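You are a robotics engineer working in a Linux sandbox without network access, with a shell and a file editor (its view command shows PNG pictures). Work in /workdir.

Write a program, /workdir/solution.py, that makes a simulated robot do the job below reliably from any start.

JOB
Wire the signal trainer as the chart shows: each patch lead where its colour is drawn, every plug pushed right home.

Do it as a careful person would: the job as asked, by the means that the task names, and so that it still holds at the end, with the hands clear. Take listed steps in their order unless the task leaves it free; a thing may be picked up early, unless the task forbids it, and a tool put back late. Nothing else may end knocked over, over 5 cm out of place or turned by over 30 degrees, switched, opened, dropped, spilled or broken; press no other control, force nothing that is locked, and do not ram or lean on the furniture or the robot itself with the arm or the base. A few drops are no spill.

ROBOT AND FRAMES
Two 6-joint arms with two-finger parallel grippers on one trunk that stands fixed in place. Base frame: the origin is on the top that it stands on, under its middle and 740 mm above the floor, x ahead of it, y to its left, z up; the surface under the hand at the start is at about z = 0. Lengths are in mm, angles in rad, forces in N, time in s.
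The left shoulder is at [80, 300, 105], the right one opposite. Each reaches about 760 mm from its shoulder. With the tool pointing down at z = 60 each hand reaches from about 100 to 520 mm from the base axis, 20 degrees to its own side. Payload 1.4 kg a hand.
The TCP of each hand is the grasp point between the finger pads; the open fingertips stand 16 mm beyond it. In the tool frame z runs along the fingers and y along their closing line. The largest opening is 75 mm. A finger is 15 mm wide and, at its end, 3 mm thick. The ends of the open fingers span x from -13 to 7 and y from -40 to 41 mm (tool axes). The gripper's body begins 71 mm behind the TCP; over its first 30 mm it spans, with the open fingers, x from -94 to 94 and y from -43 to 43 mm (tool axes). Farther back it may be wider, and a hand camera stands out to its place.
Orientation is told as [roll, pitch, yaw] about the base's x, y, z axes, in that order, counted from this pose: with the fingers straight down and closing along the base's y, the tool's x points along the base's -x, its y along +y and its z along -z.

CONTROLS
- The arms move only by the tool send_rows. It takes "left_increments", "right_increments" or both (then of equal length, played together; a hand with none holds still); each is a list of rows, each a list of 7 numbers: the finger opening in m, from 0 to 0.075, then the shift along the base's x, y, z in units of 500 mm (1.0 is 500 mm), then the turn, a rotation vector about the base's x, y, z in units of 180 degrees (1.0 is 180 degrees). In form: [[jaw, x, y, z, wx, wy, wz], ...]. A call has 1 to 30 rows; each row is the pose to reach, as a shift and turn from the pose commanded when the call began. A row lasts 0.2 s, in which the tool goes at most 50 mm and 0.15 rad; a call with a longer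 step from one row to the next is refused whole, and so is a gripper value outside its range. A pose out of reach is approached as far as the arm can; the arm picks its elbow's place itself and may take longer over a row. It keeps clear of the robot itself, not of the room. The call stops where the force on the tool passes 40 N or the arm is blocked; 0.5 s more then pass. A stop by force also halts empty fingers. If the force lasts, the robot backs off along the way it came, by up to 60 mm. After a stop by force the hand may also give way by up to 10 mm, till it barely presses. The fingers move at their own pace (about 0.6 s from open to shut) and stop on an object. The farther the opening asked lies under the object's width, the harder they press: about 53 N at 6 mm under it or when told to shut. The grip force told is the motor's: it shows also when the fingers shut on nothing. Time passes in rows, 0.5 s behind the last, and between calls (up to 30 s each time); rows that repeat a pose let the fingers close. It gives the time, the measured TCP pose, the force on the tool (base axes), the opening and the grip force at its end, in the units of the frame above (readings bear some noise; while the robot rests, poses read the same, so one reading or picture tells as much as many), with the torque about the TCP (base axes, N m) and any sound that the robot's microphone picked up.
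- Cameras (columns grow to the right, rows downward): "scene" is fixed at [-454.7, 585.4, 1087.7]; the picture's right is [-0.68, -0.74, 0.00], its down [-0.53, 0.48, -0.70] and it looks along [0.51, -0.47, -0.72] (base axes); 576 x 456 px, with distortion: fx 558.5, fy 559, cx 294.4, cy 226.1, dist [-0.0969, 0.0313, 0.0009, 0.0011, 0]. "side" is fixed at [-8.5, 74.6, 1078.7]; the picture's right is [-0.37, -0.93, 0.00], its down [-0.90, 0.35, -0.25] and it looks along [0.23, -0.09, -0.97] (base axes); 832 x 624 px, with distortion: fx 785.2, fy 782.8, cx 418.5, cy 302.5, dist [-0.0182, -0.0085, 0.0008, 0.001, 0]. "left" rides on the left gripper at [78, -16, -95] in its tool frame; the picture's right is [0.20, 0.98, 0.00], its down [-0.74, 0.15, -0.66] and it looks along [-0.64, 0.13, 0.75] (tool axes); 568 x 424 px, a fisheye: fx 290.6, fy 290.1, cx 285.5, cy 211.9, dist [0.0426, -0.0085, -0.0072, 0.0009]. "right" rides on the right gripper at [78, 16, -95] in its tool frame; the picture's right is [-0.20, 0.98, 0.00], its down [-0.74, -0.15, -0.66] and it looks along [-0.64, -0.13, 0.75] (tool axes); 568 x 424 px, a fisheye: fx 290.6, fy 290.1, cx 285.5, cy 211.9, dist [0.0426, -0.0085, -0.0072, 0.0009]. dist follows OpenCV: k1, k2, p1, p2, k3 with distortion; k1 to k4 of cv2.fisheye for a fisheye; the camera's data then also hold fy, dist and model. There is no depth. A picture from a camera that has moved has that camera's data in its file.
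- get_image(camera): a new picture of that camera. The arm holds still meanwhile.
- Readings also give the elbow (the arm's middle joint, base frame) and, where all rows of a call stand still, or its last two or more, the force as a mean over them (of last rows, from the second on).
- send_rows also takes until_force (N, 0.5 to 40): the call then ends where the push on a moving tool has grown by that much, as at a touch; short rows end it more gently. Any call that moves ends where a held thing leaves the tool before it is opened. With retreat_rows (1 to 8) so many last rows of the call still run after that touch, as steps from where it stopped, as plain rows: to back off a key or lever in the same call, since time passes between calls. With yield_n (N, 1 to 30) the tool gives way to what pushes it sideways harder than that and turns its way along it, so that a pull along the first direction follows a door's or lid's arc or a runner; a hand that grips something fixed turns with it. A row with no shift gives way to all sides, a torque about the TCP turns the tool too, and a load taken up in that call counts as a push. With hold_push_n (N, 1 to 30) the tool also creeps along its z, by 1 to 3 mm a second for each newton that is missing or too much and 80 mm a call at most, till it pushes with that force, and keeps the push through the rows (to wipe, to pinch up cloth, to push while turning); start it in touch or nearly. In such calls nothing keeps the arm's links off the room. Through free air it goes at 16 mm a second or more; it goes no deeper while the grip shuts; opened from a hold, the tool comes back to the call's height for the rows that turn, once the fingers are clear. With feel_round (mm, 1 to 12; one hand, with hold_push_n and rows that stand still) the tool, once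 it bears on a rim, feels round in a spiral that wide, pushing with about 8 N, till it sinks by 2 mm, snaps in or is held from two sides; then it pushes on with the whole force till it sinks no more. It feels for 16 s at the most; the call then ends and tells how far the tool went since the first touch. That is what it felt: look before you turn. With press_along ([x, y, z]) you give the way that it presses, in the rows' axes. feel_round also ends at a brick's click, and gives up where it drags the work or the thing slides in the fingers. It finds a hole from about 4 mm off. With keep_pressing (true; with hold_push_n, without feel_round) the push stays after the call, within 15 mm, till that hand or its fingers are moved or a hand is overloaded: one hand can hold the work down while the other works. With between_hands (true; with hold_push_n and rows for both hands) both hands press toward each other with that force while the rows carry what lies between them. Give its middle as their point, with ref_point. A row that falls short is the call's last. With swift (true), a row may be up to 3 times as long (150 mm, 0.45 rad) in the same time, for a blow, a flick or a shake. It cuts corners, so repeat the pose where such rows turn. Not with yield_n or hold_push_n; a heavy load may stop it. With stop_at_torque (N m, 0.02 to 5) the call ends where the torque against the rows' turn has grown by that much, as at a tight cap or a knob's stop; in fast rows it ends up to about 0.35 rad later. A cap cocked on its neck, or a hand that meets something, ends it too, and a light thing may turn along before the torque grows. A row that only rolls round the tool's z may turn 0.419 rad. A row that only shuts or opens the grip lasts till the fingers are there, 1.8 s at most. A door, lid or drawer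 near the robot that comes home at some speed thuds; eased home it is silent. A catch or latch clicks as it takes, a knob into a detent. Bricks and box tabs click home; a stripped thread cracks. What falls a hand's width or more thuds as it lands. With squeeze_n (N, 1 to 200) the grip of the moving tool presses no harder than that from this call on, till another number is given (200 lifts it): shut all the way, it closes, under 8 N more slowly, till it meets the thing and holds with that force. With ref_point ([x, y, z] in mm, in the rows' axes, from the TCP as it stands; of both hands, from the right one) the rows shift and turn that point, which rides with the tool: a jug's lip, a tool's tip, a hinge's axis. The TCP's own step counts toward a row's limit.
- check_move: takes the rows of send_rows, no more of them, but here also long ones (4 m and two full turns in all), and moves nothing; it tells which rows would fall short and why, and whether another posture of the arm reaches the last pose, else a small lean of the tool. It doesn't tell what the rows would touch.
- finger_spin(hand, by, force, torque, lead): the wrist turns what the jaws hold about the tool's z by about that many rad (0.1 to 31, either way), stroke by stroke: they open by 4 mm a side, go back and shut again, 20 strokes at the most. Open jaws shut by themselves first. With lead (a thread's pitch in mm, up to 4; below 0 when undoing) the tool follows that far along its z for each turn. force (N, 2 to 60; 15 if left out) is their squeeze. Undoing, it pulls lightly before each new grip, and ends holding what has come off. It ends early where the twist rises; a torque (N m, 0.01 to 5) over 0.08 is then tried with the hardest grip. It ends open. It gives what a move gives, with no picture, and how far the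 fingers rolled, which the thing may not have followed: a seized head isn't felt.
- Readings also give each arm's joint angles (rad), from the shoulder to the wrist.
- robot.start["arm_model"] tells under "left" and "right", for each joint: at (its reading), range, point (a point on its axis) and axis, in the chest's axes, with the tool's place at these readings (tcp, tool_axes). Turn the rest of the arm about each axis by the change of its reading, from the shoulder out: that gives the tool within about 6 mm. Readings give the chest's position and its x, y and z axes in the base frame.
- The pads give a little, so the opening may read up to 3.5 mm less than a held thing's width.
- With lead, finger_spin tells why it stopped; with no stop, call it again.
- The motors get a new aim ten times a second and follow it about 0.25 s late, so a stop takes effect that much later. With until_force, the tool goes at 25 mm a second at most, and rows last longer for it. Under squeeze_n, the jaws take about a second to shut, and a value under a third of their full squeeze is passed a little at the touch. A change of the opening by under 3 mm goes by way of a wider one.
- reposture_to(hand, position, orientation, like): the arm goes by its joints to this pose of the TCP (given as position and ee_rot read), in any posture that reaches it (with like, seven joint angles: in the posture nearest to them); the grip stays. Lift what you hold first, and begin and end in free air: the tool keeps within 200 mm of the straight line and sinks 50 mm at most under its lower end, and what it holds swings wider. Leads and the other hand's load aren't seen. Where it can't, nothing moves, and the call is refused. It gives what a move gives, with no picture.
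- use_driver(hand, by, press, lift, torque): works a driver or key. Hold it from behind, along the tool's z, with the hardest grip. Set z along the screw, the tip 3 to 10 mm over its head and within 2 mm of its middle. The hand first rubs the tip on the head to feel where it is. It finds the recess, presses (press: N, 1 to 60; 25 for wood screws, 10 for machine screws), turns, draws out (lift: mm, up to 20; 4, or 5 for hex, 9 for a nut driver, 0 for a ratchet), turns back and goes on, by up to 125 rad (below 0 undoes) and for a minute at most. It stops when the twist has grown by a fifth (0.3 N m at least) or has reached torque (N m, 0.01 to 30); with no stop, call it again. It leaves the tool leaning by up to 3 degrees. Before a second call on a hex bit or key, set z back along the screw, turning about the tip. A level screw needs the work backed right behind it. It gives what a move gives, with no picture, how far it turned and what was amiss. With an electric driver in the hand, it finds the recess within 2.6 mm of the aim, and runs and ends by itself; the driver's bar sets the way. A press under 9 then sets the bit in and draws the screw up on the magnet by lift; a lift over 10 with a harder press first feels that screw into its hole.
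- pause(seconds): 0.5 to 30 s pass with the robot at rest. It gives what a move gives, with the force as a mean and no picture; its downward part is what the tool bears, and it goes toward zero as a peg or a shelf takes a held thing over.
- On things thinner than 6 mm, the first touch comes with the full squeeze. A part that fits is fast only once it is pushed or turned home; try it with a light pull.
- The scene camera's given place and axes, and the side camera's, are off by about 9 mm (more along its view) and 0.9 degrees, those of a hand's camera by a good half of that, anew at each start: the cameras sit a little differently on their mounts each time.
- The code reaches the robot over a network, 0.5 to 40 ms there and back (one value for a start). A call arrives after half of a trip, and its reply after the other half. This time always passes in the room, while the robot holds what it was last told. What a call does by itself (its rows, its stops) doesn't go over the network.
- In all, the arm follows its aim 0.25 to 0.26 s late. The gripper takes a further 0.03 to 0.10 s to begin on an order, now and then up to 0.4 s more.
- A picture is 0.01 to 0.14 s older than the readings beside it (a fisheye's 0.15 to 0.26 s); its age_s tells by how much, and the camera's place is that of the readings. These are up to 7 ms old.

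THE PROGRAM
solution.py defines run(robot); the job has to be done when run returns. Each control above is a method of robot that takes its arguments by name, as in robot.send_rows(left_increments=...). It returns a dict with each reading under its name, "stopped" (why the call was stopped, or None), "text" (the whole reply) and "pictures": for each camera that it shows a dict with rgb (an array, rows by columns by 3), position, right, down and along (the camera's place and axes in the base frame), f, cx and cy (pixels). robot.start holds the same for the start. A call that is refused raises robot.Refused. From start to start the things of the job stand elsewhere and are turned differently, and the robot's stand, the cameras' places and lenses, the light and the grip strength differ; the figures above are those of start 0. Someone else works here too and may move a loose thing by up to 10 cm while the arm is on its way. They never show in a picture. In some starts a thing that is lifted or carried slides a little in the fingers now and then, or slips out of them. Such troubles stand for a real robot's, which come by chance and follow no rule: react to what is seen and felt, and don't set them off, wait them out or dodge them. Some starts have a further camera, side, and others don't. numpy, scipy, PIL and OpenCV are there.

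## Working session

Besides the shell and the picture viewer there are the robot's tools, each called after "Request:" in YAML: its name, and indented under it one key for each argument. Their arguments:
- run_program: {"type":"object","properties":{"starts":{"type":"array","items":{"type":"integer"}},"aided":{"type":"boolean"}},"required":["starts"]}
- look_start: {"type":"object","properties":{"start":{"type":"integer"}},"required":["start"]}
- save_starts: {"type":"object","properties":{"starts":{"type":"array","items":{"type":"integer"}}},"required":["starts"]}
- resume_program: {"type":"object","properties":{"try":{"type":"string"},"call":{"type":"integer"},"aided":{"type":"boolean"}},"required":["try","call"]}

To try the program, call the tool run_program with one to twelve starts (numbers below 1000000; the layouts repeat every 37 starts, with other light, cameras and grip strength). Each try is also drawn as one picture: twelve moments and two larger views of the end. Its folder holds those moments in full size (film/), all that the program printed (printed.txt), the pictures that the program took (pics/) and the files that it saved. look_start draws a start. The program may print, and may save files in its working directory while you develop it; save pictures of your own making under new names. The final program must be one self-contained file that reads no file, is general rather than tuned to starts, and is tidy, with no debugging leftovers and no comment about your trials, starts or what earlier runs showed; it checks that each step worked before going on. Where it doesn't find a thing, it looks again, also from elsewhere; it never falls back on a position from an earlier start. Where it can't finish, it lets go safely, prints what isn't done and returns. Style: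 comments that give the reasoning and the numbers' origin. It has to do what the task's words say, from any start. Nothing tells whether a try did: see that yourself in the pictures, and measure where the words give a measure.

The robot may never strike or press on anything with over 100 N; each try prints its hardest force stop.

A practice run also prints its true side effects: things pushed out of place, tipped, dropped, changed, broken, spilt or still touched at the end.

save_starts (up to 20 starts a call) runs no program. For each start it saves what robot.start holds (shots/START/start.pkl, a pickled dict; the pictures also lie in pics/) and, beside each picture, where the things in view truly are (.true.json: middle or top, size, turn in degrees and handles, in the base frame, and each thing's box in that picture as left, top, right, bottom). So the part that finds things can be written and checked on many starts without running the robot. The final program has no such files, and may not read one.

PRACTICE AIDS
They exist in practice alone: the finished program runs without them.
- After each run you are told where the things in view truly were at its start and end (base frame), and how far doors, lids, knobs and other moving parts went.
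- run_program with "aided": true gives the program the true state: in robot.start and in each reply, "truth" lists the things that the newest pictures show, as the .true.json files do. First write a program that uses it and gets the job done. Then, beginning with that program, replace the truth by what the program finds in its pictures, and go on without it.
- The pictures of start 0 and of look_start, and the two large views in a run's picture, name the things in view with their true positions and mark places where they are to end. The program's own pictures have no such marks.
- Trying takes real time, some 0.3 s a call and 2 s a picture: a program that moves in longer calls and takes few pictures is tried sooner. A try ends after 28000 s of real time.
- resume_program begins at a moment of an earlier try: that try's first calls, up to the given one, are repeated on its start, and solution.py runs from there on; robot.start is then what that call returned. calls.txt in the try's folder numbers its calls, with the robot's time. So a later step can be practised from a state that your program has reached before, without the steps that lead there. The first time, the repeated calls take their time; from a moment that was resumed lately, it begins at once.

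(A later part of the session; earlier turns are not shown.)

View /workdir/v/a.png

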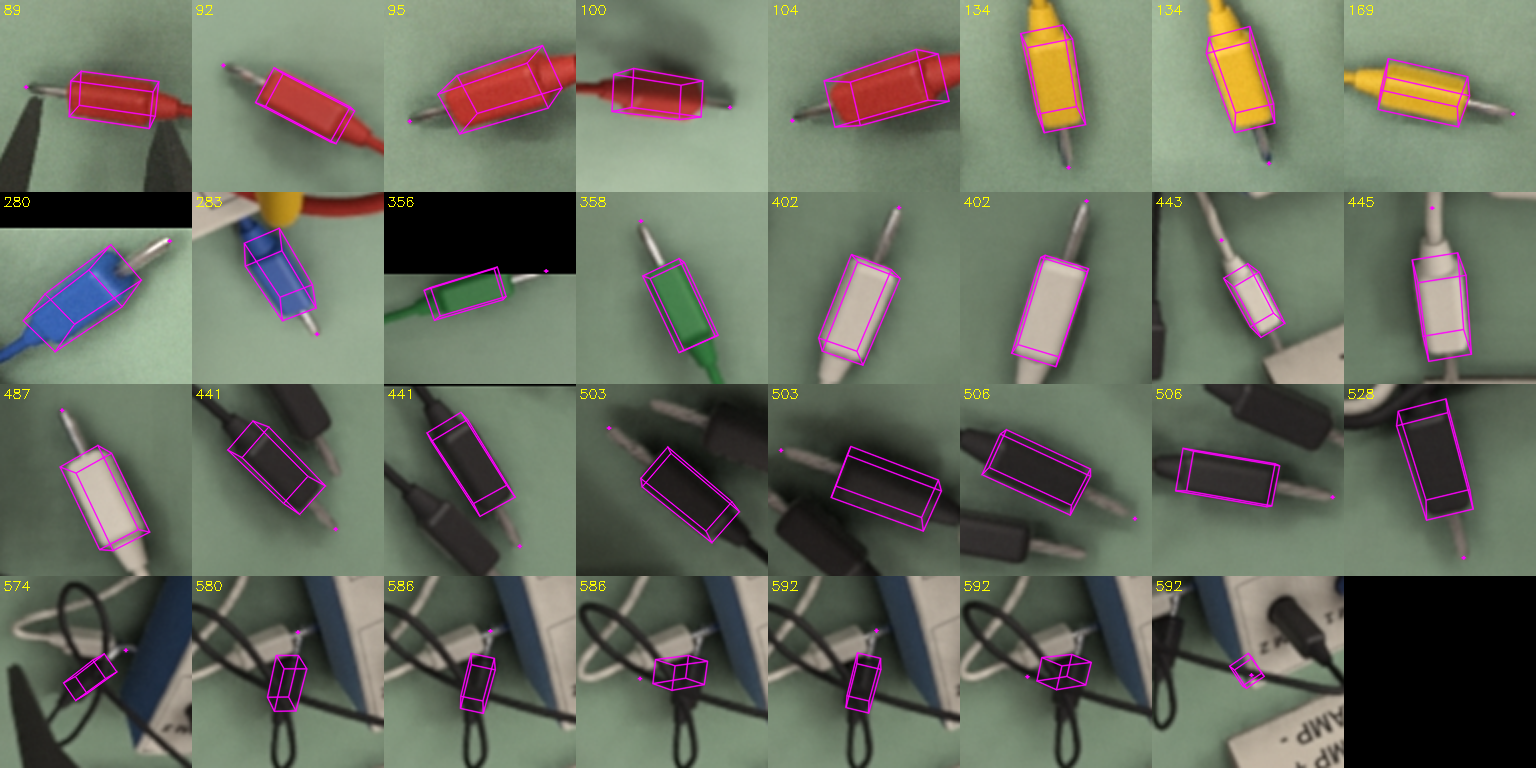

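```bash
cd /workdir && ls && wc -l src/*.py dev.py build.py && cat build.py res.sh log.sh && cat src/a_geom.py src/b_arm.py
```

```text
__pycache__
arm.py
ba.py
build.py
crops.sh
dev.py
last.sh
lastpics.sh
lib.py
log.sh
mont.py
panel.py
pics
res.sh
runs
shots
solution.py
src
start0
t1.py
t10.py
t11.py
t12.py
t13.py
t14.py
t15.py
t16.py
t2.py
t3.py
t4.py
t5.py
t6.py
t7.py
t8.py
t9.py
tr.py
v
vw.py
  219 src/a_geom.py
  162 src/b_arm.py
  147 src/c_panel.py
  139 src/d_plug.py
  264 src/e_bench.py
   72 src/f_chart.py
  187 src/g_setup.py
  321 src/h_job.py
  114 dev.py
    3 build.py
 1628 total
import glob,sys
def source(): return ''.join(open(f).read() for f in sorted(glob.glob('/workdir/src/*.py')))
if __name__=='__main__': open('/workdir/solution.py','w').write(source())
#!/bin/bash
# usage: res.sh run call [python lines]   (no args: whole run)
if [ -z "$1" ]; then printf "import sys\nsys.path.insert(0,'/workdir')\nfrom dev import *\n" > /workdir/solution.py; exit; fi
cat > /workdir/solution.py <<F
import sys
sys.path.insert(0,'/workdir')
from dev import *
def run(robot):
    W=DBG.load(robot,'/workdir/runs/$1/ck_$2.pkl')
    for a in W.arms: a.tether=None
    ${3:-W.connect_all()}
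F
#!/bin/bash
# usage: log.sh [run] [extra exclude regex]
d=/workdir/runs/${1:-$(ls /workdir/runs | tail -1)}; echo $d; grep -Ev "travel|tour|calibrated|^ |${2:-zzzz}" $d/log.txt | cut -c1-150 | tr -s ' '
import collections
import copy

import cv2
import numpy as np
from scipy import ndimage
from scipy.optimize import least_squares
from scipy.spatial.transform import Rotation

UP = np.array([0., 0., 1.])
DOWN = np.diag([-1., 1., -1.])      # tool axes at roll = pitch = yaw = 0
DEG = np.pi / 180


# ---------------------------------------------------------------- geometry

def turn(axis, angle):
    """Rotation matrices about base axis 0, 1 or 2, for any array of angles."""
    angle = np.asarray(angle, float)
    i, j = (axis + 1) % 3, (axis + 2) % 3
    R = np.zeros(angle.shape + (3, 3))
    R[..., axis, axis] = 1
    R[..., i, i] = R[..., j, j] = np.cos(angle)
    R[..., j, i] = np.sin(angle)
    R[..., i, j] = -np.sin(angle)
    return R


def exp_rot(v):
    return Rotation.from_rotvec(v).as_matrix()


def log_rot(R):
    return Rotation.from_matrix(R).as_rotvec()


def inv(R):
    return np.swapaxes(R, -1, -2)


def apply(R, v):
    return (R @ np.asarray(v, float)[..., None])[..., 0]


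def vec(*parts):
    return np.stack(np.broadcast_arrays(*parts), -1).astype(float)


def norm(v):
    return np.linalg.norm(v, axis=-1)


def unit(v):
    return v / (norm(v)[..., None] + 1e-12)


def heading(angle):
    return vec(np.cos(angle), np.sin(angle), 0)


def bearing(v):
    return np.arctan2(v[..., 1], v[..., 0])


def wrap(angle):
    return (angle + np.pi) % (2 * np.pi) - np.pi


def combos(*axes):
    """Every combination of the given values, as one flat array for each axis."""
    return [a.ravel() for a in np.meshgrid(*axes, indexing='ij')]


def tool_axes(side, tilt):
    """Tool with its camera side toward the bearing `side`; tilt > 0 lifts that side."""
    return turn(2, np.asarray(side) + np.pi) @ turn(1, tilt) @ DOWN


class Kinematics:
    """Closed-form model of an arm: a yaw joint, three parallel pitch joints, two wrist joints."""
    USED = [0, 1, 3, 4, 5, 6]           # the third of the seven listed joints is fixed

    def __init__(self, start, hand):
        model, chest = start['arm_model'][hand], np.array(start['chest position'])
        at, self.range, points, axes = (np.array(model[k], float)[self.USED]
                                        for k in ('at', 'range', 'point', 'axis'))
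        self.range[0] = np.sort(self.range[0] * np.sign(axes[0, 2]))    # the left yaw reads mirrored
        # Turn the model to the posture with the upper arm upright and the tool straight down.
        chain = np.vstack([points, model['tcp']]) + chest
        change = np.array([0, 0, 1, 1, 1, 0]) * np.pi / 2 - at
        for i in range(5, -1, -1):
            chain[i + 1:] = (chain[i + 1:] - chain[i]) @ exp_rot(unit(axes[i]) * change[i]).T + chain[i]
        self.base = chain[0] * [1, 1, 0]
        wrist = vec(chain[5, 0], self.base[1], chain[4, 2])
        self.wrist = DOWN @ (wrist - chain[6])
        # Links in the arm's plane, as complex numbers (outward + i * up).
        self.links = np.diff(np.vstack([self.base, chain[1:4], wrist]) @ [1, 0, 1j])

    def plane(self, q):
        pitch = np.cumsum(q[..., :4] * [0, 1, 1, 1], -1) - np.array([0, 0, .5, 1]) * np.pi
        return np.cumsum(self.links * np.exp(-1j * pitch), -1), pitch[..., 3]

    def joints(self, q):
        """Places of shoulder, elbow, wrist pitch joint and wrist centre."""
        c = self.plane(q)[0]
        return self.base + c.real[..., None] * heading(q[..., :1]) + c.imag[..., None] * UP

    def forward(self, q):
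        R = (turn(2, q[..., 0]) @ turn(1, self.plane(q)[1]) @ turn(0, np.pi / 2 - q[..., 4])
             @ turn(2, -q[..., 5]) @ DOWN)
        return self.joints(q)[..., 3, :] - R @ self.wrist, R

    def inverse(self, p, R):
        w = p + R @ self.wrist - self.base
        yaw = bearing(w)
        M = turn(2, -yaw) @ R @ DOWN
        pitch = np.arctan2(M[..., 0, 2], M[..., 2, 2])
        shoulder, upper, fore, last = self.links
        c = np.hypot(w[..., 0], w[..., 1]) + 1j * w[..., 2] - shoulder - last * np.exp(-1j * pitch)
        bend = np.arccos(np.clip((abs(c) ** 2 - abs(upper) ** 2 - abs(fore) ** 2)
                                 / (2 * abs(upper * fore)), -1, 1))
        lean = np.angle((abs(upper) + abs(fore) * np.exp(-1j * bend)) * upper / c)
        elbow = bend + np.angle(fore / upper) + np.pi / 2
        return vec(yaw, lean, elbow, pitch + np.pi - lean - elbow,
                   np.pi / 2 + np.arcsin(np.clip(M[..., 1, 2], -1, 1)),
                   -np.arctan2(M[..., 1, 0], M[..., 1, 1]))

    def margin(self, q):
        """Distance (rad) to the nearest joint limit; a nearly stretched arm counts as one."""
        room = np.minimum(q - self.range[:, 0], self.range[:, 1] - q).min(-1)
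        return np.minimum(room, q[..., 2] - .6)

    def jacobian(self, q, point):
        """Motion (m/rad) of a point of the tool for each joint."""
        p, R = self.forward(q + 1e-4 * np.eye(7, 6))
        moved = p + R @ point
        return (moved[:6] - moved[6]).T * 10

    def gravity(self, q):
        """Rough weight torques (N m), from lumped masses (kg) along a light arm."""
        def energy(q):
            z = self.plane(q)[0].imag
            p, R = self.forward(q)
            return (z @ [.75, 1.25, .95, .4] + .7 * (p + R @ [-40, 0, -110])[..., 2]) * 9.81e-3
        e = energy(q[..., None, :] + 1e-4 * np.eye(7, 6))
        return (e[..., 6:] - e[..., :6]) / 1e-4


class View:
    """A picture with its lens and its place; the columns of R are right, down and along."""

    def __init__(self, picture, t=None, R=None):
        self.picture, self.rgb = picture, picture['rgb']
        self.t = np.array(picture['position'], float) if t is None else t
        self.R = R if R is not None else Rotation.from_matrix(
            np.array([picture[k] for k in ('right', 'down', 'along')]).T).as_matrix()
        self.focal = np.array([picture['f'], picture.get('fy', picture['f'])])
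        self.centre = np.array([picture['cx'], picture['cy']])
        self.dist = np.array(picture.get('dist', np.zeros(5)), float)
        self.fisheye = picture.get('model') == 'fisheye'

    def at(self, t, R):
        view = copy.copy(self)
        view.t, view.R = t, R
        return view

    def within(self, t, R):
        """The same view, told in the frame that stands at (t, R)."""
        return self.at(R.T @ (self.t - t), R.T @ self.R)

    def lens(self, c):
        """Pixels of points in camera axes; points far outside the lens's field land off the picture."""
        x, y, z = c[..., 0], c[..., 1], c[..., 2]
        r = np.hypot(x, y) + 1e-9
        angle = np.arctan2(r, z)
        if self.fisheye:
            gain = angle * np.polyval(np.r_[self.dist[3::-1], 1], angle * angle) / r
            flat = np.where((angle < 1.25)[..., None], c[..., :2] * gain[..., None], 9)
        else:
            k1, k2, p1, p2, k3 = self.dist
            x, y = x / np.maximum(z, 1), y / np.maximum(z, 1)
            r2 = x * x + y * y
            gain = 1 + r2 * (k1 + r2 * (k2 + r2 * k3))
            flat = np.where((angle < .85)[..., None],
                            vec(x * gain + 2 * p1 * x * y + p2 * (r2 + 2 * x * x),
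                                y * gain + 2 * p2 * x * y + p1 * (r2 + 2 * y * y)), 9)
        return flat * self.focal + self.centre

    def project(self, points):
        return self.lens((points - self.t) @ self.R)

    def ray(self, uv):
        flat = (np.asarray(uv, float) - self.centre) / self.focal
        if self.fisheye:
            angle = r = norm(flat)
            for _ in range(8):
                angle = r / np.polyval(np.r_[self.dist[3::-1], 1], np.minimum(angle, 1.25) ** 2)
            c = np.concatenate([unit(flat) * np.sin(angle)[..., None], np.cos(angle)[..., None]], -1)
        else:
            flat = cv2.undistortPoints(flat.reshape(-1, 1, 2), np.eye(3), self.dist).reshape(flat.shape)
            c = unit(vec(flat[..., 0], flat[..., 1], 1))
        return c @ self.R.T

    def on_plane(self, uv, z):
        ray = self.ray(uv)
        return self.t + ray * (z - self.t[2]) / ray[..., 2:]


def sample(image, uv):
    """Bilinear values of an image at any array of pixels; 0 outside."""
    flat = uv.reshape(-1, 2).astype(np.float32)
    n = len(flat)
    flat = np.pad(flat, ((0, -n % 1024), (0, 0))).reshape(-1, 1024, 2)
    values = cv2.remap(image, flat, None, cv2.INTER_LINEAR)
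    return values.reshape((-1,) + image.shape[2:])[:n].reshape(uv.shape[:-1] + image.shape[2:])


def grid(x0, x1, y0, y1, step, z=0.):
    return vec(np.arange(x0, x1, step)[:, None], np.arange(y0, y1, step), z)


# ---------------------------------------------------------------- one arm

STIFFNESS = np.array([80., 80., 80., 10., 10., 10.])        # of the joint servos, N m/rad
PLAY = np.array([9., 15., 15., 14., 14., 12.]) * 1e-3       # friction torque over stiffness, rad
# What is calibrated, as (usual value, spread): joint zeros (rad), sag under weight (rad/N m),
# backlash of the gears (rad), the camera's shift (mm) and turn (rad) on its mount, and the
# lean of the arm's base (rad).
USUAL, SPREAD = np.array(
    [(0, .015), (0, .01), (0, .01), (0, .035), (0, .035), (0, .035)]
    + [(0, 1e-9), (.0005, .001), (.0005, .001), (.004, .004), (0, .003), (0, 1e-9)]
    + [(.0025, .002), (.0005, .001), (.0005, .001), (.0005, .001), (.001, .002), (.001, .002)]
    + [(0, 5)] * 3 + [(0, .007)] * 3 + [(0, .006)] * 2).T


class Arm:
    """Moves one arm in calibrated coordinates.

    A joint stays put until its aim is PLAY ahead of it, so every aim is given that lead in
    the direction in which the joint has to go. `lag` is the aim's present lead.
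    """

    def __init__(self, robot, hand):
        self.robot, self.hand = robot, hand
        self.kin = Kinematics(robot.start, hand)
        self.errors = USUAL.copy()
        self.lag = np.zeros(6)
        self.jaw = robot.start[hand + '_width']
        self.white = np.ones(3)
        self.held = self.tether = None  # the grip on the plug in hand, and its cable
        self.sounds = ''
        self.mount = View(robot.start['pictures'][hand]).within(*self.read_pose(robot.start))
        self.note(robot.start)

    def read_pose(self, reply):
        return (np.array(reply[self.hand + '_position'], float),
                Rotation.from_euler('xyz', reply[self.hand + '_ee_rot']).as_matrix() @ DOWN)

    def note(self, reply):
        self.reply = reply
        self.sounds += str(reply.get('heard') or '')
        self.q = self.kin.inverse(*self.read_pose(reply))
        self.width = reply[self.hand + '_width']
        self.force = np.array(reply[self.hand + '_force'])
        self.squeeze = reply[self.hand + '_finger_force']

    def bend(self, q, lag=0., errors=None):
        """True joint angles less the motors' angles."""
        errors = self.errors if errors is None else errors
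        return errors[:6] + errors[6:12] * self.kin.gravity(q) - errors[12:18] * np.clip(lag / PLAY, -1, 1)

    def place(self, q, lag=0., errors=None):
        """Where the tool truly is at the motor angles q."""
        errors = self.errors if errors is None else errors
        p, R = self.kin.forward(q + self.bend(q, lag, errors))
        lean = exp_rot(np.r_[errors[24:], 0])
        return (p - self.kin.base) @ lean.T + self.kin.base, lean @ R

    @property
    def pose(self):
        return self.place(self.q, self.lag)

    def solve(self, p, R, lag=0.):
        lean = exp_rot(np.r_[self.errors[24:], 0])
        q = self.kin.inverse((p - self.kin.base) @ lean + self.kin.base, lean.T @ R)
        return q - self.bend(q - self.errors[:6], lag)

    def camera(self, errors=None):
        """The camera's calibrated place in the tool frame."""
        errors = self.errors if errors is None else errors
        return self.mount.t + errors[18:21], exp_rot(errors[21:24]) @ self.mount.R

    def view(self, picture, q, lag):
        (p, R), (t, M) = self.place(q, lag), self.camera()
        view = View(picture, p + R @ t, R @ M)
        view.arm, view.q, view.lag, view.width = self, q, lag, self.width
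        return view

    def look(self):
        picture = self.robot.get_image(camera=self.hand)['pictures'][self.hand]
        return self.view(picture, self.q.copy(), self.lag.copy())

    def send(self, aims, hold=1, touching=False, **options):
        """Plays joint aims as rows; returns why the call was stopped, or None."""
        before, aims = self.q, np.array([self.q + self.lag, *aims, *[aims[-1]] * hold])
        p, R = self.kin.forward(aims)
        rows = np.c_[np.full(len(aims) - 1, self.jaw / 1000), (p[1:] - p[0]) / 500,
                     log_rot(R[1:] @ R[0].T) / np.pi]
        self.note(self.robot.send_rows(**{self.hand + '_increments': rows.tolist()}, **options))
        self.lag = aims[-1] - self.q
        if self.tether:
            self.tether = self.tether.after(self.q[None] if self.reply['stopped'] else aims)
        if self.reply['stopped']:
            self.lag = np.zeros(6)          # a stop sets the aim to where the arm is
        elif not touching:
            # A joint that has travelled trails by its whole play, whatever was believed before.
            last = aims[-1] - aims[-2 - hold]
            travelled = (abs(self.q - before) > .02) & (abs(last) > .004)
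            self.lag = np.where(travelled, PLAY * np.sign(last), np.clip(self.lag, -PLAY, PLAY))
        return self.reply['stopped']

    def play(self, aims, step=35., hold=1, **options):
        """Sends aims in rows of at most `step` mm and 0.11 rad, in as many calls as it takes."""
        for _ in range(12):
            rows, last = [], self.q + self.lag
            for aim in aims:
                p, R = self.kin.forward(np.linspace(last, aim, 9))
                n = int(8 * max(norm(np.diff(p, axis=0)).max() / step,
                                norm(log_rot(R[1:] @ inv(R[:-1]))).max() / .11)) + 1
                rows += list(np.linspace(last, aim, n + 1)[1:])
                last = aim
            if len(rows) + hold <= 30:
                return self.send(rows, hold=hold, **options)
            if self.send(rows[:25], hold=0, **options):
                return self.reply['stopped']
            aims = rows[25:]
        return 'the arm does not follow'

    def follow(self, path, **options):
        """Takes the joints through the given motor angles."""
        q, lag, aims = self.q, self.lag, []
        for goal in path:
            moves = abs(goal - q) > .0015
            q, lag = np.where(moves, goal, q), np.where(moves, PLAY * np.sign(goal - q), lag)
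            aims.append(q + lag)
        return self.play(aims, **options)

    def straight(self, p, R=None, pitch=12.):
        """Motor angles along the straight way to a pose."""
        p0, R0 = self.pose
        w = np.zeros(3) if R is None else log_rot(R @ R0.T)
        part = np.linspace(0, 1, int(max(norm(p - p0) / pitch, norm(w) / .09)) + 2)[1:, None]
        return self.solve(p0 + part * (p - p0), exp_rot(part * w) @ R0, self.lag)

    def glide(self, p, R=None, **options):
        return self.follow(self.straight(p, R), **options)

    def pushing(self, p, R, force, point):
        """The aim at which the soft joints hold a pose while the tool's `point` exerts `force`."""
        q = self.solve(p, R)
        return q + self.kin.jacobian(q, point).T @ force / STIFFNESS

    def grip(self, opening, **options):
        self.jaw = opening
        return self.send([self.q + self.lag], hold=0, touching=True, **options)

    def align(self, point, goal):
        """Turns the wrist until the shoulder alone can lower the tool's `point` onto `goal`.

        The large joints stick and slip by 2 to 4 mm at the tool, the wrist by less than 1 mm if it
        always comes slowly from the same side. Returns the joints' remaining changes.
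        """
        wrist, used = np.array([0, 0, 0, 1, 1, 0]), [1, 3, 4]
        for attempt in range(6):
            (p, R), change = self.pose, np.zeros(6)
            change[used] = np.linalg.solve(self.kin.jacobian(self.q, point)[:, used] * 1e3, goal - p - R @ point)
            if attempt == 5 or attempt and norm(change * wrist) < .003:
                return change
            lead = self.lag if attempt else np.where(wrist, PLAY, self.lag)
            aim = self.q + lead + change * wrist
            self.send([aim - back * wrist for back in (.06, .06, .04, .025, .018, .012, .008, .004, 0)], touching=True)
```

```bash
cd /workdir && cat src/h_job.py
```

```text
# ---------------------------------------------------------------- the job

OPEN = 28.          # finger opening around a plug: 8 mm to spare a side, clear of the next plug
Sighting = collections.namedtuple('Sighting', 'quality pose sure')
Plan = collections.namedtuple('Plan', 'cost arm plug p R grip tether socket slant')


class Job(Workplace):

    def __init__(self, robot):
        super().__init__(robot)
        self.seen = {}                  # colour: poses in which its loose plugs were last seen
        self.failures = collections.Counter()

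    # ------------------------------------------------------------ finding a plug

    def plugs_in(self, view, colour, earlier=None, floor=0.):
        """The plugs of a colour that lie at the height `floor` in this view, the plainest first.

        A plug that is not plainly flat is only placed for sure with an earlier view from elsewhere.
        """
        sights = [(v, colour_layers(v, colour) * np.dstack([v.sight] + [v.sight * 0 + 1] * 3)) for v in (view, earlier) if v]
        x, y = np.round(view.t[:2])
        spots = grid(x - 330, x + 330, y - 330, y + 330, 1., floor + 6)
        filled = smooth(sample(sights[0][1], view.project(spots))[..., 0], 3)
        middles = spots[::3, ::3][(filled[::3, ::3] > .6) & (smooth(filled, 15)[::3, ::3] < .7)]
        middles = middles[self.bench.shown(view.t, middles)]
        middles = middles[(box_distance(self.bench.local(middles) * [1, 1, 0] + UP, *CASE) < 0) == (floor > 0)]
        found = []
        for start in plug_candidates(*sights[0], middles) if len(middles) else ():
            pose, quality = fit_plug(sights[:1], start, floor, .05)
            sure = quality > .76
            if not sure:
                pose, quality = max([(pose, quality), fit_plug(sights[:1], pose, floor, .7)], key=lambda fit: fit[1])
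            if not sure and earlier and quality > .35:
                # It may hang higher up on the same line of sight.
                ray = view.t - pose[:3]
                both = max((fit_plug(sights, pose + np.r_[lift * ray / ray[2], 0, 0, 0], floor, 1.) for lift in (0, 8, 20)),
                           key=lambda fit: fit[1])
                if both[1] > max(.4, .7 * quality):
                    (pose, quality), sure = both, True
            found.append(Sighting(quality, pose, sure))
        found.sort(key=lambda plug: -plug.quality - .1 * plug.sure)
        found = [plug for i, plug in enumerate(found) if all(norm(plug.pose[:3] - o.pose[:3]) > 11.5 for o in found[:i])]
        DBG.plugs(self, view, colour, found)  #DBG
        # Plugs fit by 0.5 to 0.9; cables, print and shadows stay under 0.45.
        return [plug for plug in found if plug.quality > (.42 if plug.sure else .48)]

    def search(self, colour):
        """Looks over the table all round the trainer, first where the lead was last known to be."""
        bench = self.bench
        spots = bench.world(vec(np.array([60, -90, -230, -230, -230, -90, 60]),
                                np.array([250, 260, 200, 0, -200, -260, -250]), 0))
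        hint = self.hints.get(colour, self.active.pose[0] if self.active else bench.t)
        for spot in sorted(spots, key=lambda spot: norm(spot - hint)):
            for arm in sorted(self.workers, key=lambda arm: norm(spot - arm.kin.base)):
                view = self.look_at(arm, spot, (220, 260, 300), 130, tilts=(-25, -10, 5, 15))
                if view:
                    self.seen[colour] = self.plugs_in(view, colour)
                    if self.seen[colour]:
                        return
                    break
        raise Setback('no loose %s plug was found' % colour)

    def plan(self, colour, plugs):
        """The cheapest way to take one of the plugs, turn it and bring it over a socket."""
        bench, plans = self.bench, []
        # The nearer free socket comes first, so that the lead's other end is not dragged along.
        socket, other = sorted(self.wiring[colour], key=lambda i: (
            i in bench.seated, norm(bench.world(SOCKETS[i]) - plugs[0][:3])))
        fixed = other in bench.seated
        for arm in self.workers:
            for _, _, slant in bench.insertions(arm, socket, np.arange(10, 31, 5) * DEG)[:1]:
                for plug in plugs:
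                    anchor = bench.world(SOCKETS[other]) + 45 * UP if fixed else plug[:3] - 120 * heading(plug[3])
                    # Of two plugs, the one on the socket's side leaves the other uncovered.
                    extra = 1.5 * max(ramp(unit(o[:3] - plug[:3]) @ unit(bench.world(SOCKETS[socket]) - plug[:3]), 0, .4)
                                      for o in plugs) + .4 * (arm is not self.active)
                    grasps = bench.grasps(arm, plug, OPEN)
                    for way in (1, -1):
                        for grasp, p, R, grip in [g for g in grasps if g[3][3] * way > 0][:1]:
                            if plans and grasp + extra > min(plan.cost for plan in plans):
                                continue
                            tether = Tether(arm, arm.solve(p, R), way, anchor, fixed)
                            for pivot, _, swing, axes, _ in bench.pivots(arm, grip, slant, plug[:3], tether)[:1]:
                                insertion = bench.insertions(arm, socket, [slant], tether.after(arm.solve(swing, axes)))[0][0]
                                plans.append(Plan(extra + grasp + pivot + insertion, arm, plug, p, R, grip, tether, socket, slant))
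        if not plans:
            raise Setback('the %s plug lies where the hands cannot take it' % colour)
        return min(plans, key=lambda plan: plan.cost)

    def approach(self, colour):
        """Finds a loose plug and looks at it from close by; returns the plan for it."""
        for _ in range(5):
            if not self.seen.get(colour):
                self.search(colour)
            plan = self.plan(colour, self.seen[colour])
            arm, self.hints[colour] = plan.arm, plan.plug[:3]
            arm.jaw = OPEN
            view = self.look_at(arm, plan.plug[:3], (150, 170, 200), 45, near=arm.solve(plan.p, plan.R))
            self.seen[colour] = self.plugs_in(view, colour) if view else []
            if self.seen[colour]:
                better = self.plan(colour, self.seen[colour])
                if better.arm is arm and norm(better.plug[:3] - plan.plug[:3]) < 55:
                    self.seen[colour] = [plug for plug in self.seen[colour] if plug is not better.plug]
                    return better
        raise Setback('the %s plug does not stay where it was seen' % colour)

    # ------------------------------------------------------------ taking and turning it

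    def take(self, plan):
        """Grips a lying plug so lightly that it can still be turned between the pads."""
        arm, p, R = plan.arm, plan.p, plan.R
        self.travel(arm, arm.solve(p + 28 * UP, R))
        arm.glide(p + 7 * UP, R, step=8)
        arm.glide(p - 8 * UP, R, step=5)
        DBG.say('down', arm.pose[0] - p, arm.force)  #DBG
        arm.jaw, ease = 16., np.array([0, -.5, 0, 0, 0, 0]) * PLAY
        arm.send([arm.q + ease], touching=True, squeeze_n=200)
        eased = 0
        for _ in range(8):
            arm.grip(0., squeeze_n=4)
            DBG.say('gripped', arm.pose[0] - p, arm.width, arm.squeeze)  #DBG
            if arm.squeeze > 9:         # a grip can be made harder but not lighter: begin again
                arm.grip(16., squeeze_n=200)
            elif arm.width > 12.5 and eased < 3:        # the fingertips still rub on the table
                arm.send([arm.q + arm.lag + ease], touching=True)
                eased += 1
            else:
                break
        arm.held, arm.tether, self.taken = plan.grip, plan.tether, plan
        arm.glide(p + 30 * UP, R, hold=2)
        if not (11 < arm.width < 12.6 and arm.squeeze < 10):    # the body is 12 mm wide
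            raise Setback('the plug was not gripped squarely')

    def pivot(self, arm, goal):
        """Pushes the pin against a wall of the trainer while the hand swings over it."""
        for _, push, p, R, grips in self.bench.pivots(arm, arm.held, goal, arm.pose[0], arm.tether)[:1]:
            before = p[0] - 12 * push
            self.travel(arm, arm.solve(before, R[0]), 75)
            if abs(arm.pose[0][2] - before[2]) > 2.5:
                arm.glide(before, R[0], step=5)
            # Turning takes about 0.65 times the squeeze; the swing starts with less and adds the rest.
            force, q, tips = .5 + .45 * arm.squeeze, arm.solve(p, R), held_tip(grips)
            lag, leads = arm.lag, []
            for change in np.diff(q, axis=0, prepend=[arm.q]):
                lag = np.where(abs(change) > .003, PLAY * np.sign(change), lag)
                leads.append(lag)
            aims = [arm.pushing(*pose, force * share * push, tip)
                    for *pose, tip, share in zip(p, R, tips, ramp(np.arange(len(p)), 0, 2))]
            arm.play(np.array(aims) + leads, step=5, touching=True)
            for _ in range(7):
                short = p[-1] + R[-1] @ PAD - arm.pose[0] - arm.pose[1] @ PAD
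                DBG.say('pivot', force, 'short', short @ push, short[2], arm.width, arm.squeeze)  #DBG
                if short @ push < 2.5:
                    break
                force += min(1.2, .22 * short @ push)       # the wrist gives 4 mm a newton
                arm.play([arm.pushing(p[-1], R[-1], force * push, tips[-1]) + lag], step=3, touching=True)
            arm.play([arm.q, *arm.straight(arm.pose[0] - 18 * push + 12 * UP)], hold=2)
            arm.held = grips[-1]
            DBG.say('pivoted at', self.bench.local(p[-1]), 'wound, spare', np.array(arm.tether.along(arm.q[None]))[1:, 0] / [DEG, 1])  #DBG
            return
        raise Setback('no wall is in reach to turn the plug against')

    def inspect(self, arm, colour, doubt, distance_doubt):
        """Looks at the held plug and corrects its grip, which may be `doubt` off.

        One picture tells little about the tip's distance from the camera, so this has its own
        doubt. Returns the view.
        """
        if not 9.5 < arm.width < 12.6:
            raise Setback('the plug slipped from the fingers')
        view, grip = self.look(arm), arm.held
        lens, layers = view.at(*arm.camera()), colour_layers(view, colour)

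        def score(x, blur):
            support, length = plug_fit(lens, layers, *held_plug(x), blur)
            farther = norm(held_tip(x) - lens.t) - norm(held_tip(grip) - lens.t)
            return support - .2 * length - 2 * (((x - grip) / doubt) ** 2).sum(-1) - 2 * (farther / distance_doubt) ** 2
        arm.held = optimise(score, grip, 1.3 * doubt, size=400)
        DBG.held(self, arm, view, colour, grip, lens, layers)  #DBG
        return view

    # ------------------------------------------------------------ plugging it in

    def sight_socket(self, view, socket):
        """Where the socket's mouth lies in the arm's own coordinates, and which way is truly up."""
        placed = self.print.register(view.within(self.bench.t, self.bench.R))
        if placed is None:
            raise Setback('the panel does not show')
        mouth = view.t + view.R @ placed.R.T @ (SOCKETS[socket] - placed.t)
        DBG.sight(self, view, placed, socket, mouth)  #DBG
        return mouth, view.R @ placed.R.T @ UP

    def press(self, arm, mouth, forces):
        """Pushes the plug straight down where it stands; returns how deep its tip has got."""
        (p, R), tip = arm.pose, held_tip(arm.held)
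        depth = (mouth - p - R @ tip)[2]
        goal = p - UP * np.clip(PIN - depth, 0, 12)
        arm.play([arm.pushing(goal, R, -force * UP, tip) for force in forces], step=6, hold=2, touching=True)
        p, R = arm.pose
        DBG.say('press', forces[-1], p + R @ tip - mouth, arm.force, arm.sounds)  #DBG
        return (mouth - p - R @ tip)[2]

    def peck(self, arm, aim, R):
        """Lowers the tip onto a point; returns how far below it the tip has come to rest."""
        tip = held_tip(arm.held)
        arm.glide(aim + 9 * UP - R @ tip, R, step=5)
        change = arm.align(tip, aim)
        start = arm.q + arm.lag - PLAY * [0, 0, 0, 1, 1, 0]
        end = start.copy()
        end[1] = arm.q[1] + change[1] + PLAY[1] + .016 / abs(arm.kin.jacobian(arm.q, tip)[2, 1])
        arm.send(np.linspace(start, end, 9), touching=True)
        p, R = arm.pose
        DBG.say('peck', norm(change[3:5]) * 190, p + R @ tip - aim, arm.force)  #DBG
        return (aim - p - R @ tip)[2]

    def insert(self, arm, colour, socket):
        """Finds the socket with the pin's tip; returns the socket's mouth once the pin is in it."""
        bench, distance_doubt = self.bench, 2.
        for _, side, _ in bench.insertions(arm, socket, arm.held[3:], arm.tether)[:1]:
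            R = tool_axes(side, -arm.held[3])
            p = bench.world(SOCKETS[socket]) + 20 * UP - R @ held_tip(arm.held)
            self.travel(arm, arm.solve(p, R), 140, hold=2)
            DBG.say('hover', bench.local(arm.pose[0]) - bench.local(p), 'side', (side - bench.yaw) / DEG, 'wound, spare', np.array(arm.tether.along(arm.q[None]))[1:, 0] / [DEG, 1])  #DBG
            if norm(arm.pose[0] - p) > 16:
                raise Setback('the cable holds the hand back')
            for shift in [(0, 0)] * 3 + [(2.5, 0), (-2.5, 0), (0, 2.5), (0, -2.5), (5, 0), (-5, 0)]:
                view = self.inspect(arm, colour, np.array([2, .6, 2, 4 * DEG]), distance_doubt)
                mouth, up = self.sight_socket(view, socket)
                R = exp_rot(np.cross(UP, up)) @ tool_axes(side, -arm.held[3])
                depth = self.peck(arm, mouth + turn(2, side) @ vec(*shift, 0), R)
                if depth > 6.5 or depth > 1.5 and self.press(arm, mouth, (4, 8)) > depth + 3:
                    return mouth
                # The tip stood on the panel, and that tells how far from the camera it is.
                ray = unit(held_tip(arm.held) - arm.camera()[0])
                arm.held = arm.held + np.r_[ray * np.clip((depth - .5) / (R @ ray)[2], -6, 6), 0]
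                distance_doubt = .2
                arm.play([arm.q], touching=True, hold=0)
                arm.glide(mouth + 20 * UP - R @ held_tip(arm.held), R, hold=2)
        raise Setback('the pin did not find socket %s' % LABELS[socket])

    def push_home(self, arm, mouth):
        """Pushes until the plug snaps home; if it jams, grips it anew, as the socket has it."""
        for force in (22, 30, 34):
            self.press(arm, mouth, np.linspace(8, force, 4))
            arm.play([arm.q], touching=True)
            if 'snap' in arm.sounds:
                return
            arm.grip(17.)
            arm.grip(0.)
        raise Setback('the plug did not go home')

    def let_go(self, arm):
        arm.held = arm.tether = None
        arm.grip(24., squeeze_n=200)
        arm.glide(arm.pose[0] + 45 * UP, step=12)

    def connect(self, colour):
        """Puts one loose plug of a lead into one of its sockets."""
        plan = self.approach(colour)
        arm = plan.arm
        DBG.say('== PLAN', colour, plan.socket, arm.hand, 'cost', plan.cost, 'slant', plan.grip[3] / DEG, 'at', self.bench.local(plan.plug[:3]))  #DBG
        self.take(plan)
        for _ in range(3):
            self.pivot(arm, plan.slant)
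            self.inspect(arm, colour, np.array([3, 1, 3, 7 * DEG]), 2.)
            if 3 * DEG < arm.held[3] < 36 * DEG:
                break
        arm.grip(0., squeeze_n=200)
        arm.sounds = ''
        self.push_home(arm, self.insert(arm, colour, plan.socket))
        DBG.home(self, arm, colour, plan.socket)  #DBG
        self.bench.seated[plan.socket] = colour
        self.let_go(arm)

    def recover(self):
        """After a setback: takes a held plug back to where it lay, which unwinds its cable; lets go."""
        arm = self.active
        if arm is None:
            return
        arm.play([arm.q], touching=True, hold=0)
        if arm.held is not None and 9 < arm.width < 20:
            p, R = self.taken.p, self.taken.R
            try:
                self.travel(arm, arm.solve(p + UP * max(8, 8 - (p + R @ held_tip(arm.held))[2]), R))
            except Setback:
                pass
        self.let_go(arm)

    def wire(self, views):
        self.hints = {}
        for colour in self.wiring:
            for view in views:
                self.seen[colour] = self.plugs_in(view, colour)
                if self.seen[colour]:
                    break
        self.connect_all()

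    def connect_all(self):
        for colour in self.wiring:
            while any(i not in self.bench.seated for i in self.wiring[colour]) and self.failures[colour] < 3:
                DBG.check(self, colour)  #DBG
                try:
                    self.connect(colour)
                except Setback as setback:
                    DBG.say('SETBACK', setback)  #DBG
                    self.failures[colour] += 1
                    self.recover()
        self.park(self.active)


def run(robot):
    robot = DBG.begin(robot)  #DBG
    job = Job(robot)
    job.find_trainer()
    views = job.tour()
    job.study_chart(views)
    job.wire(views)
```

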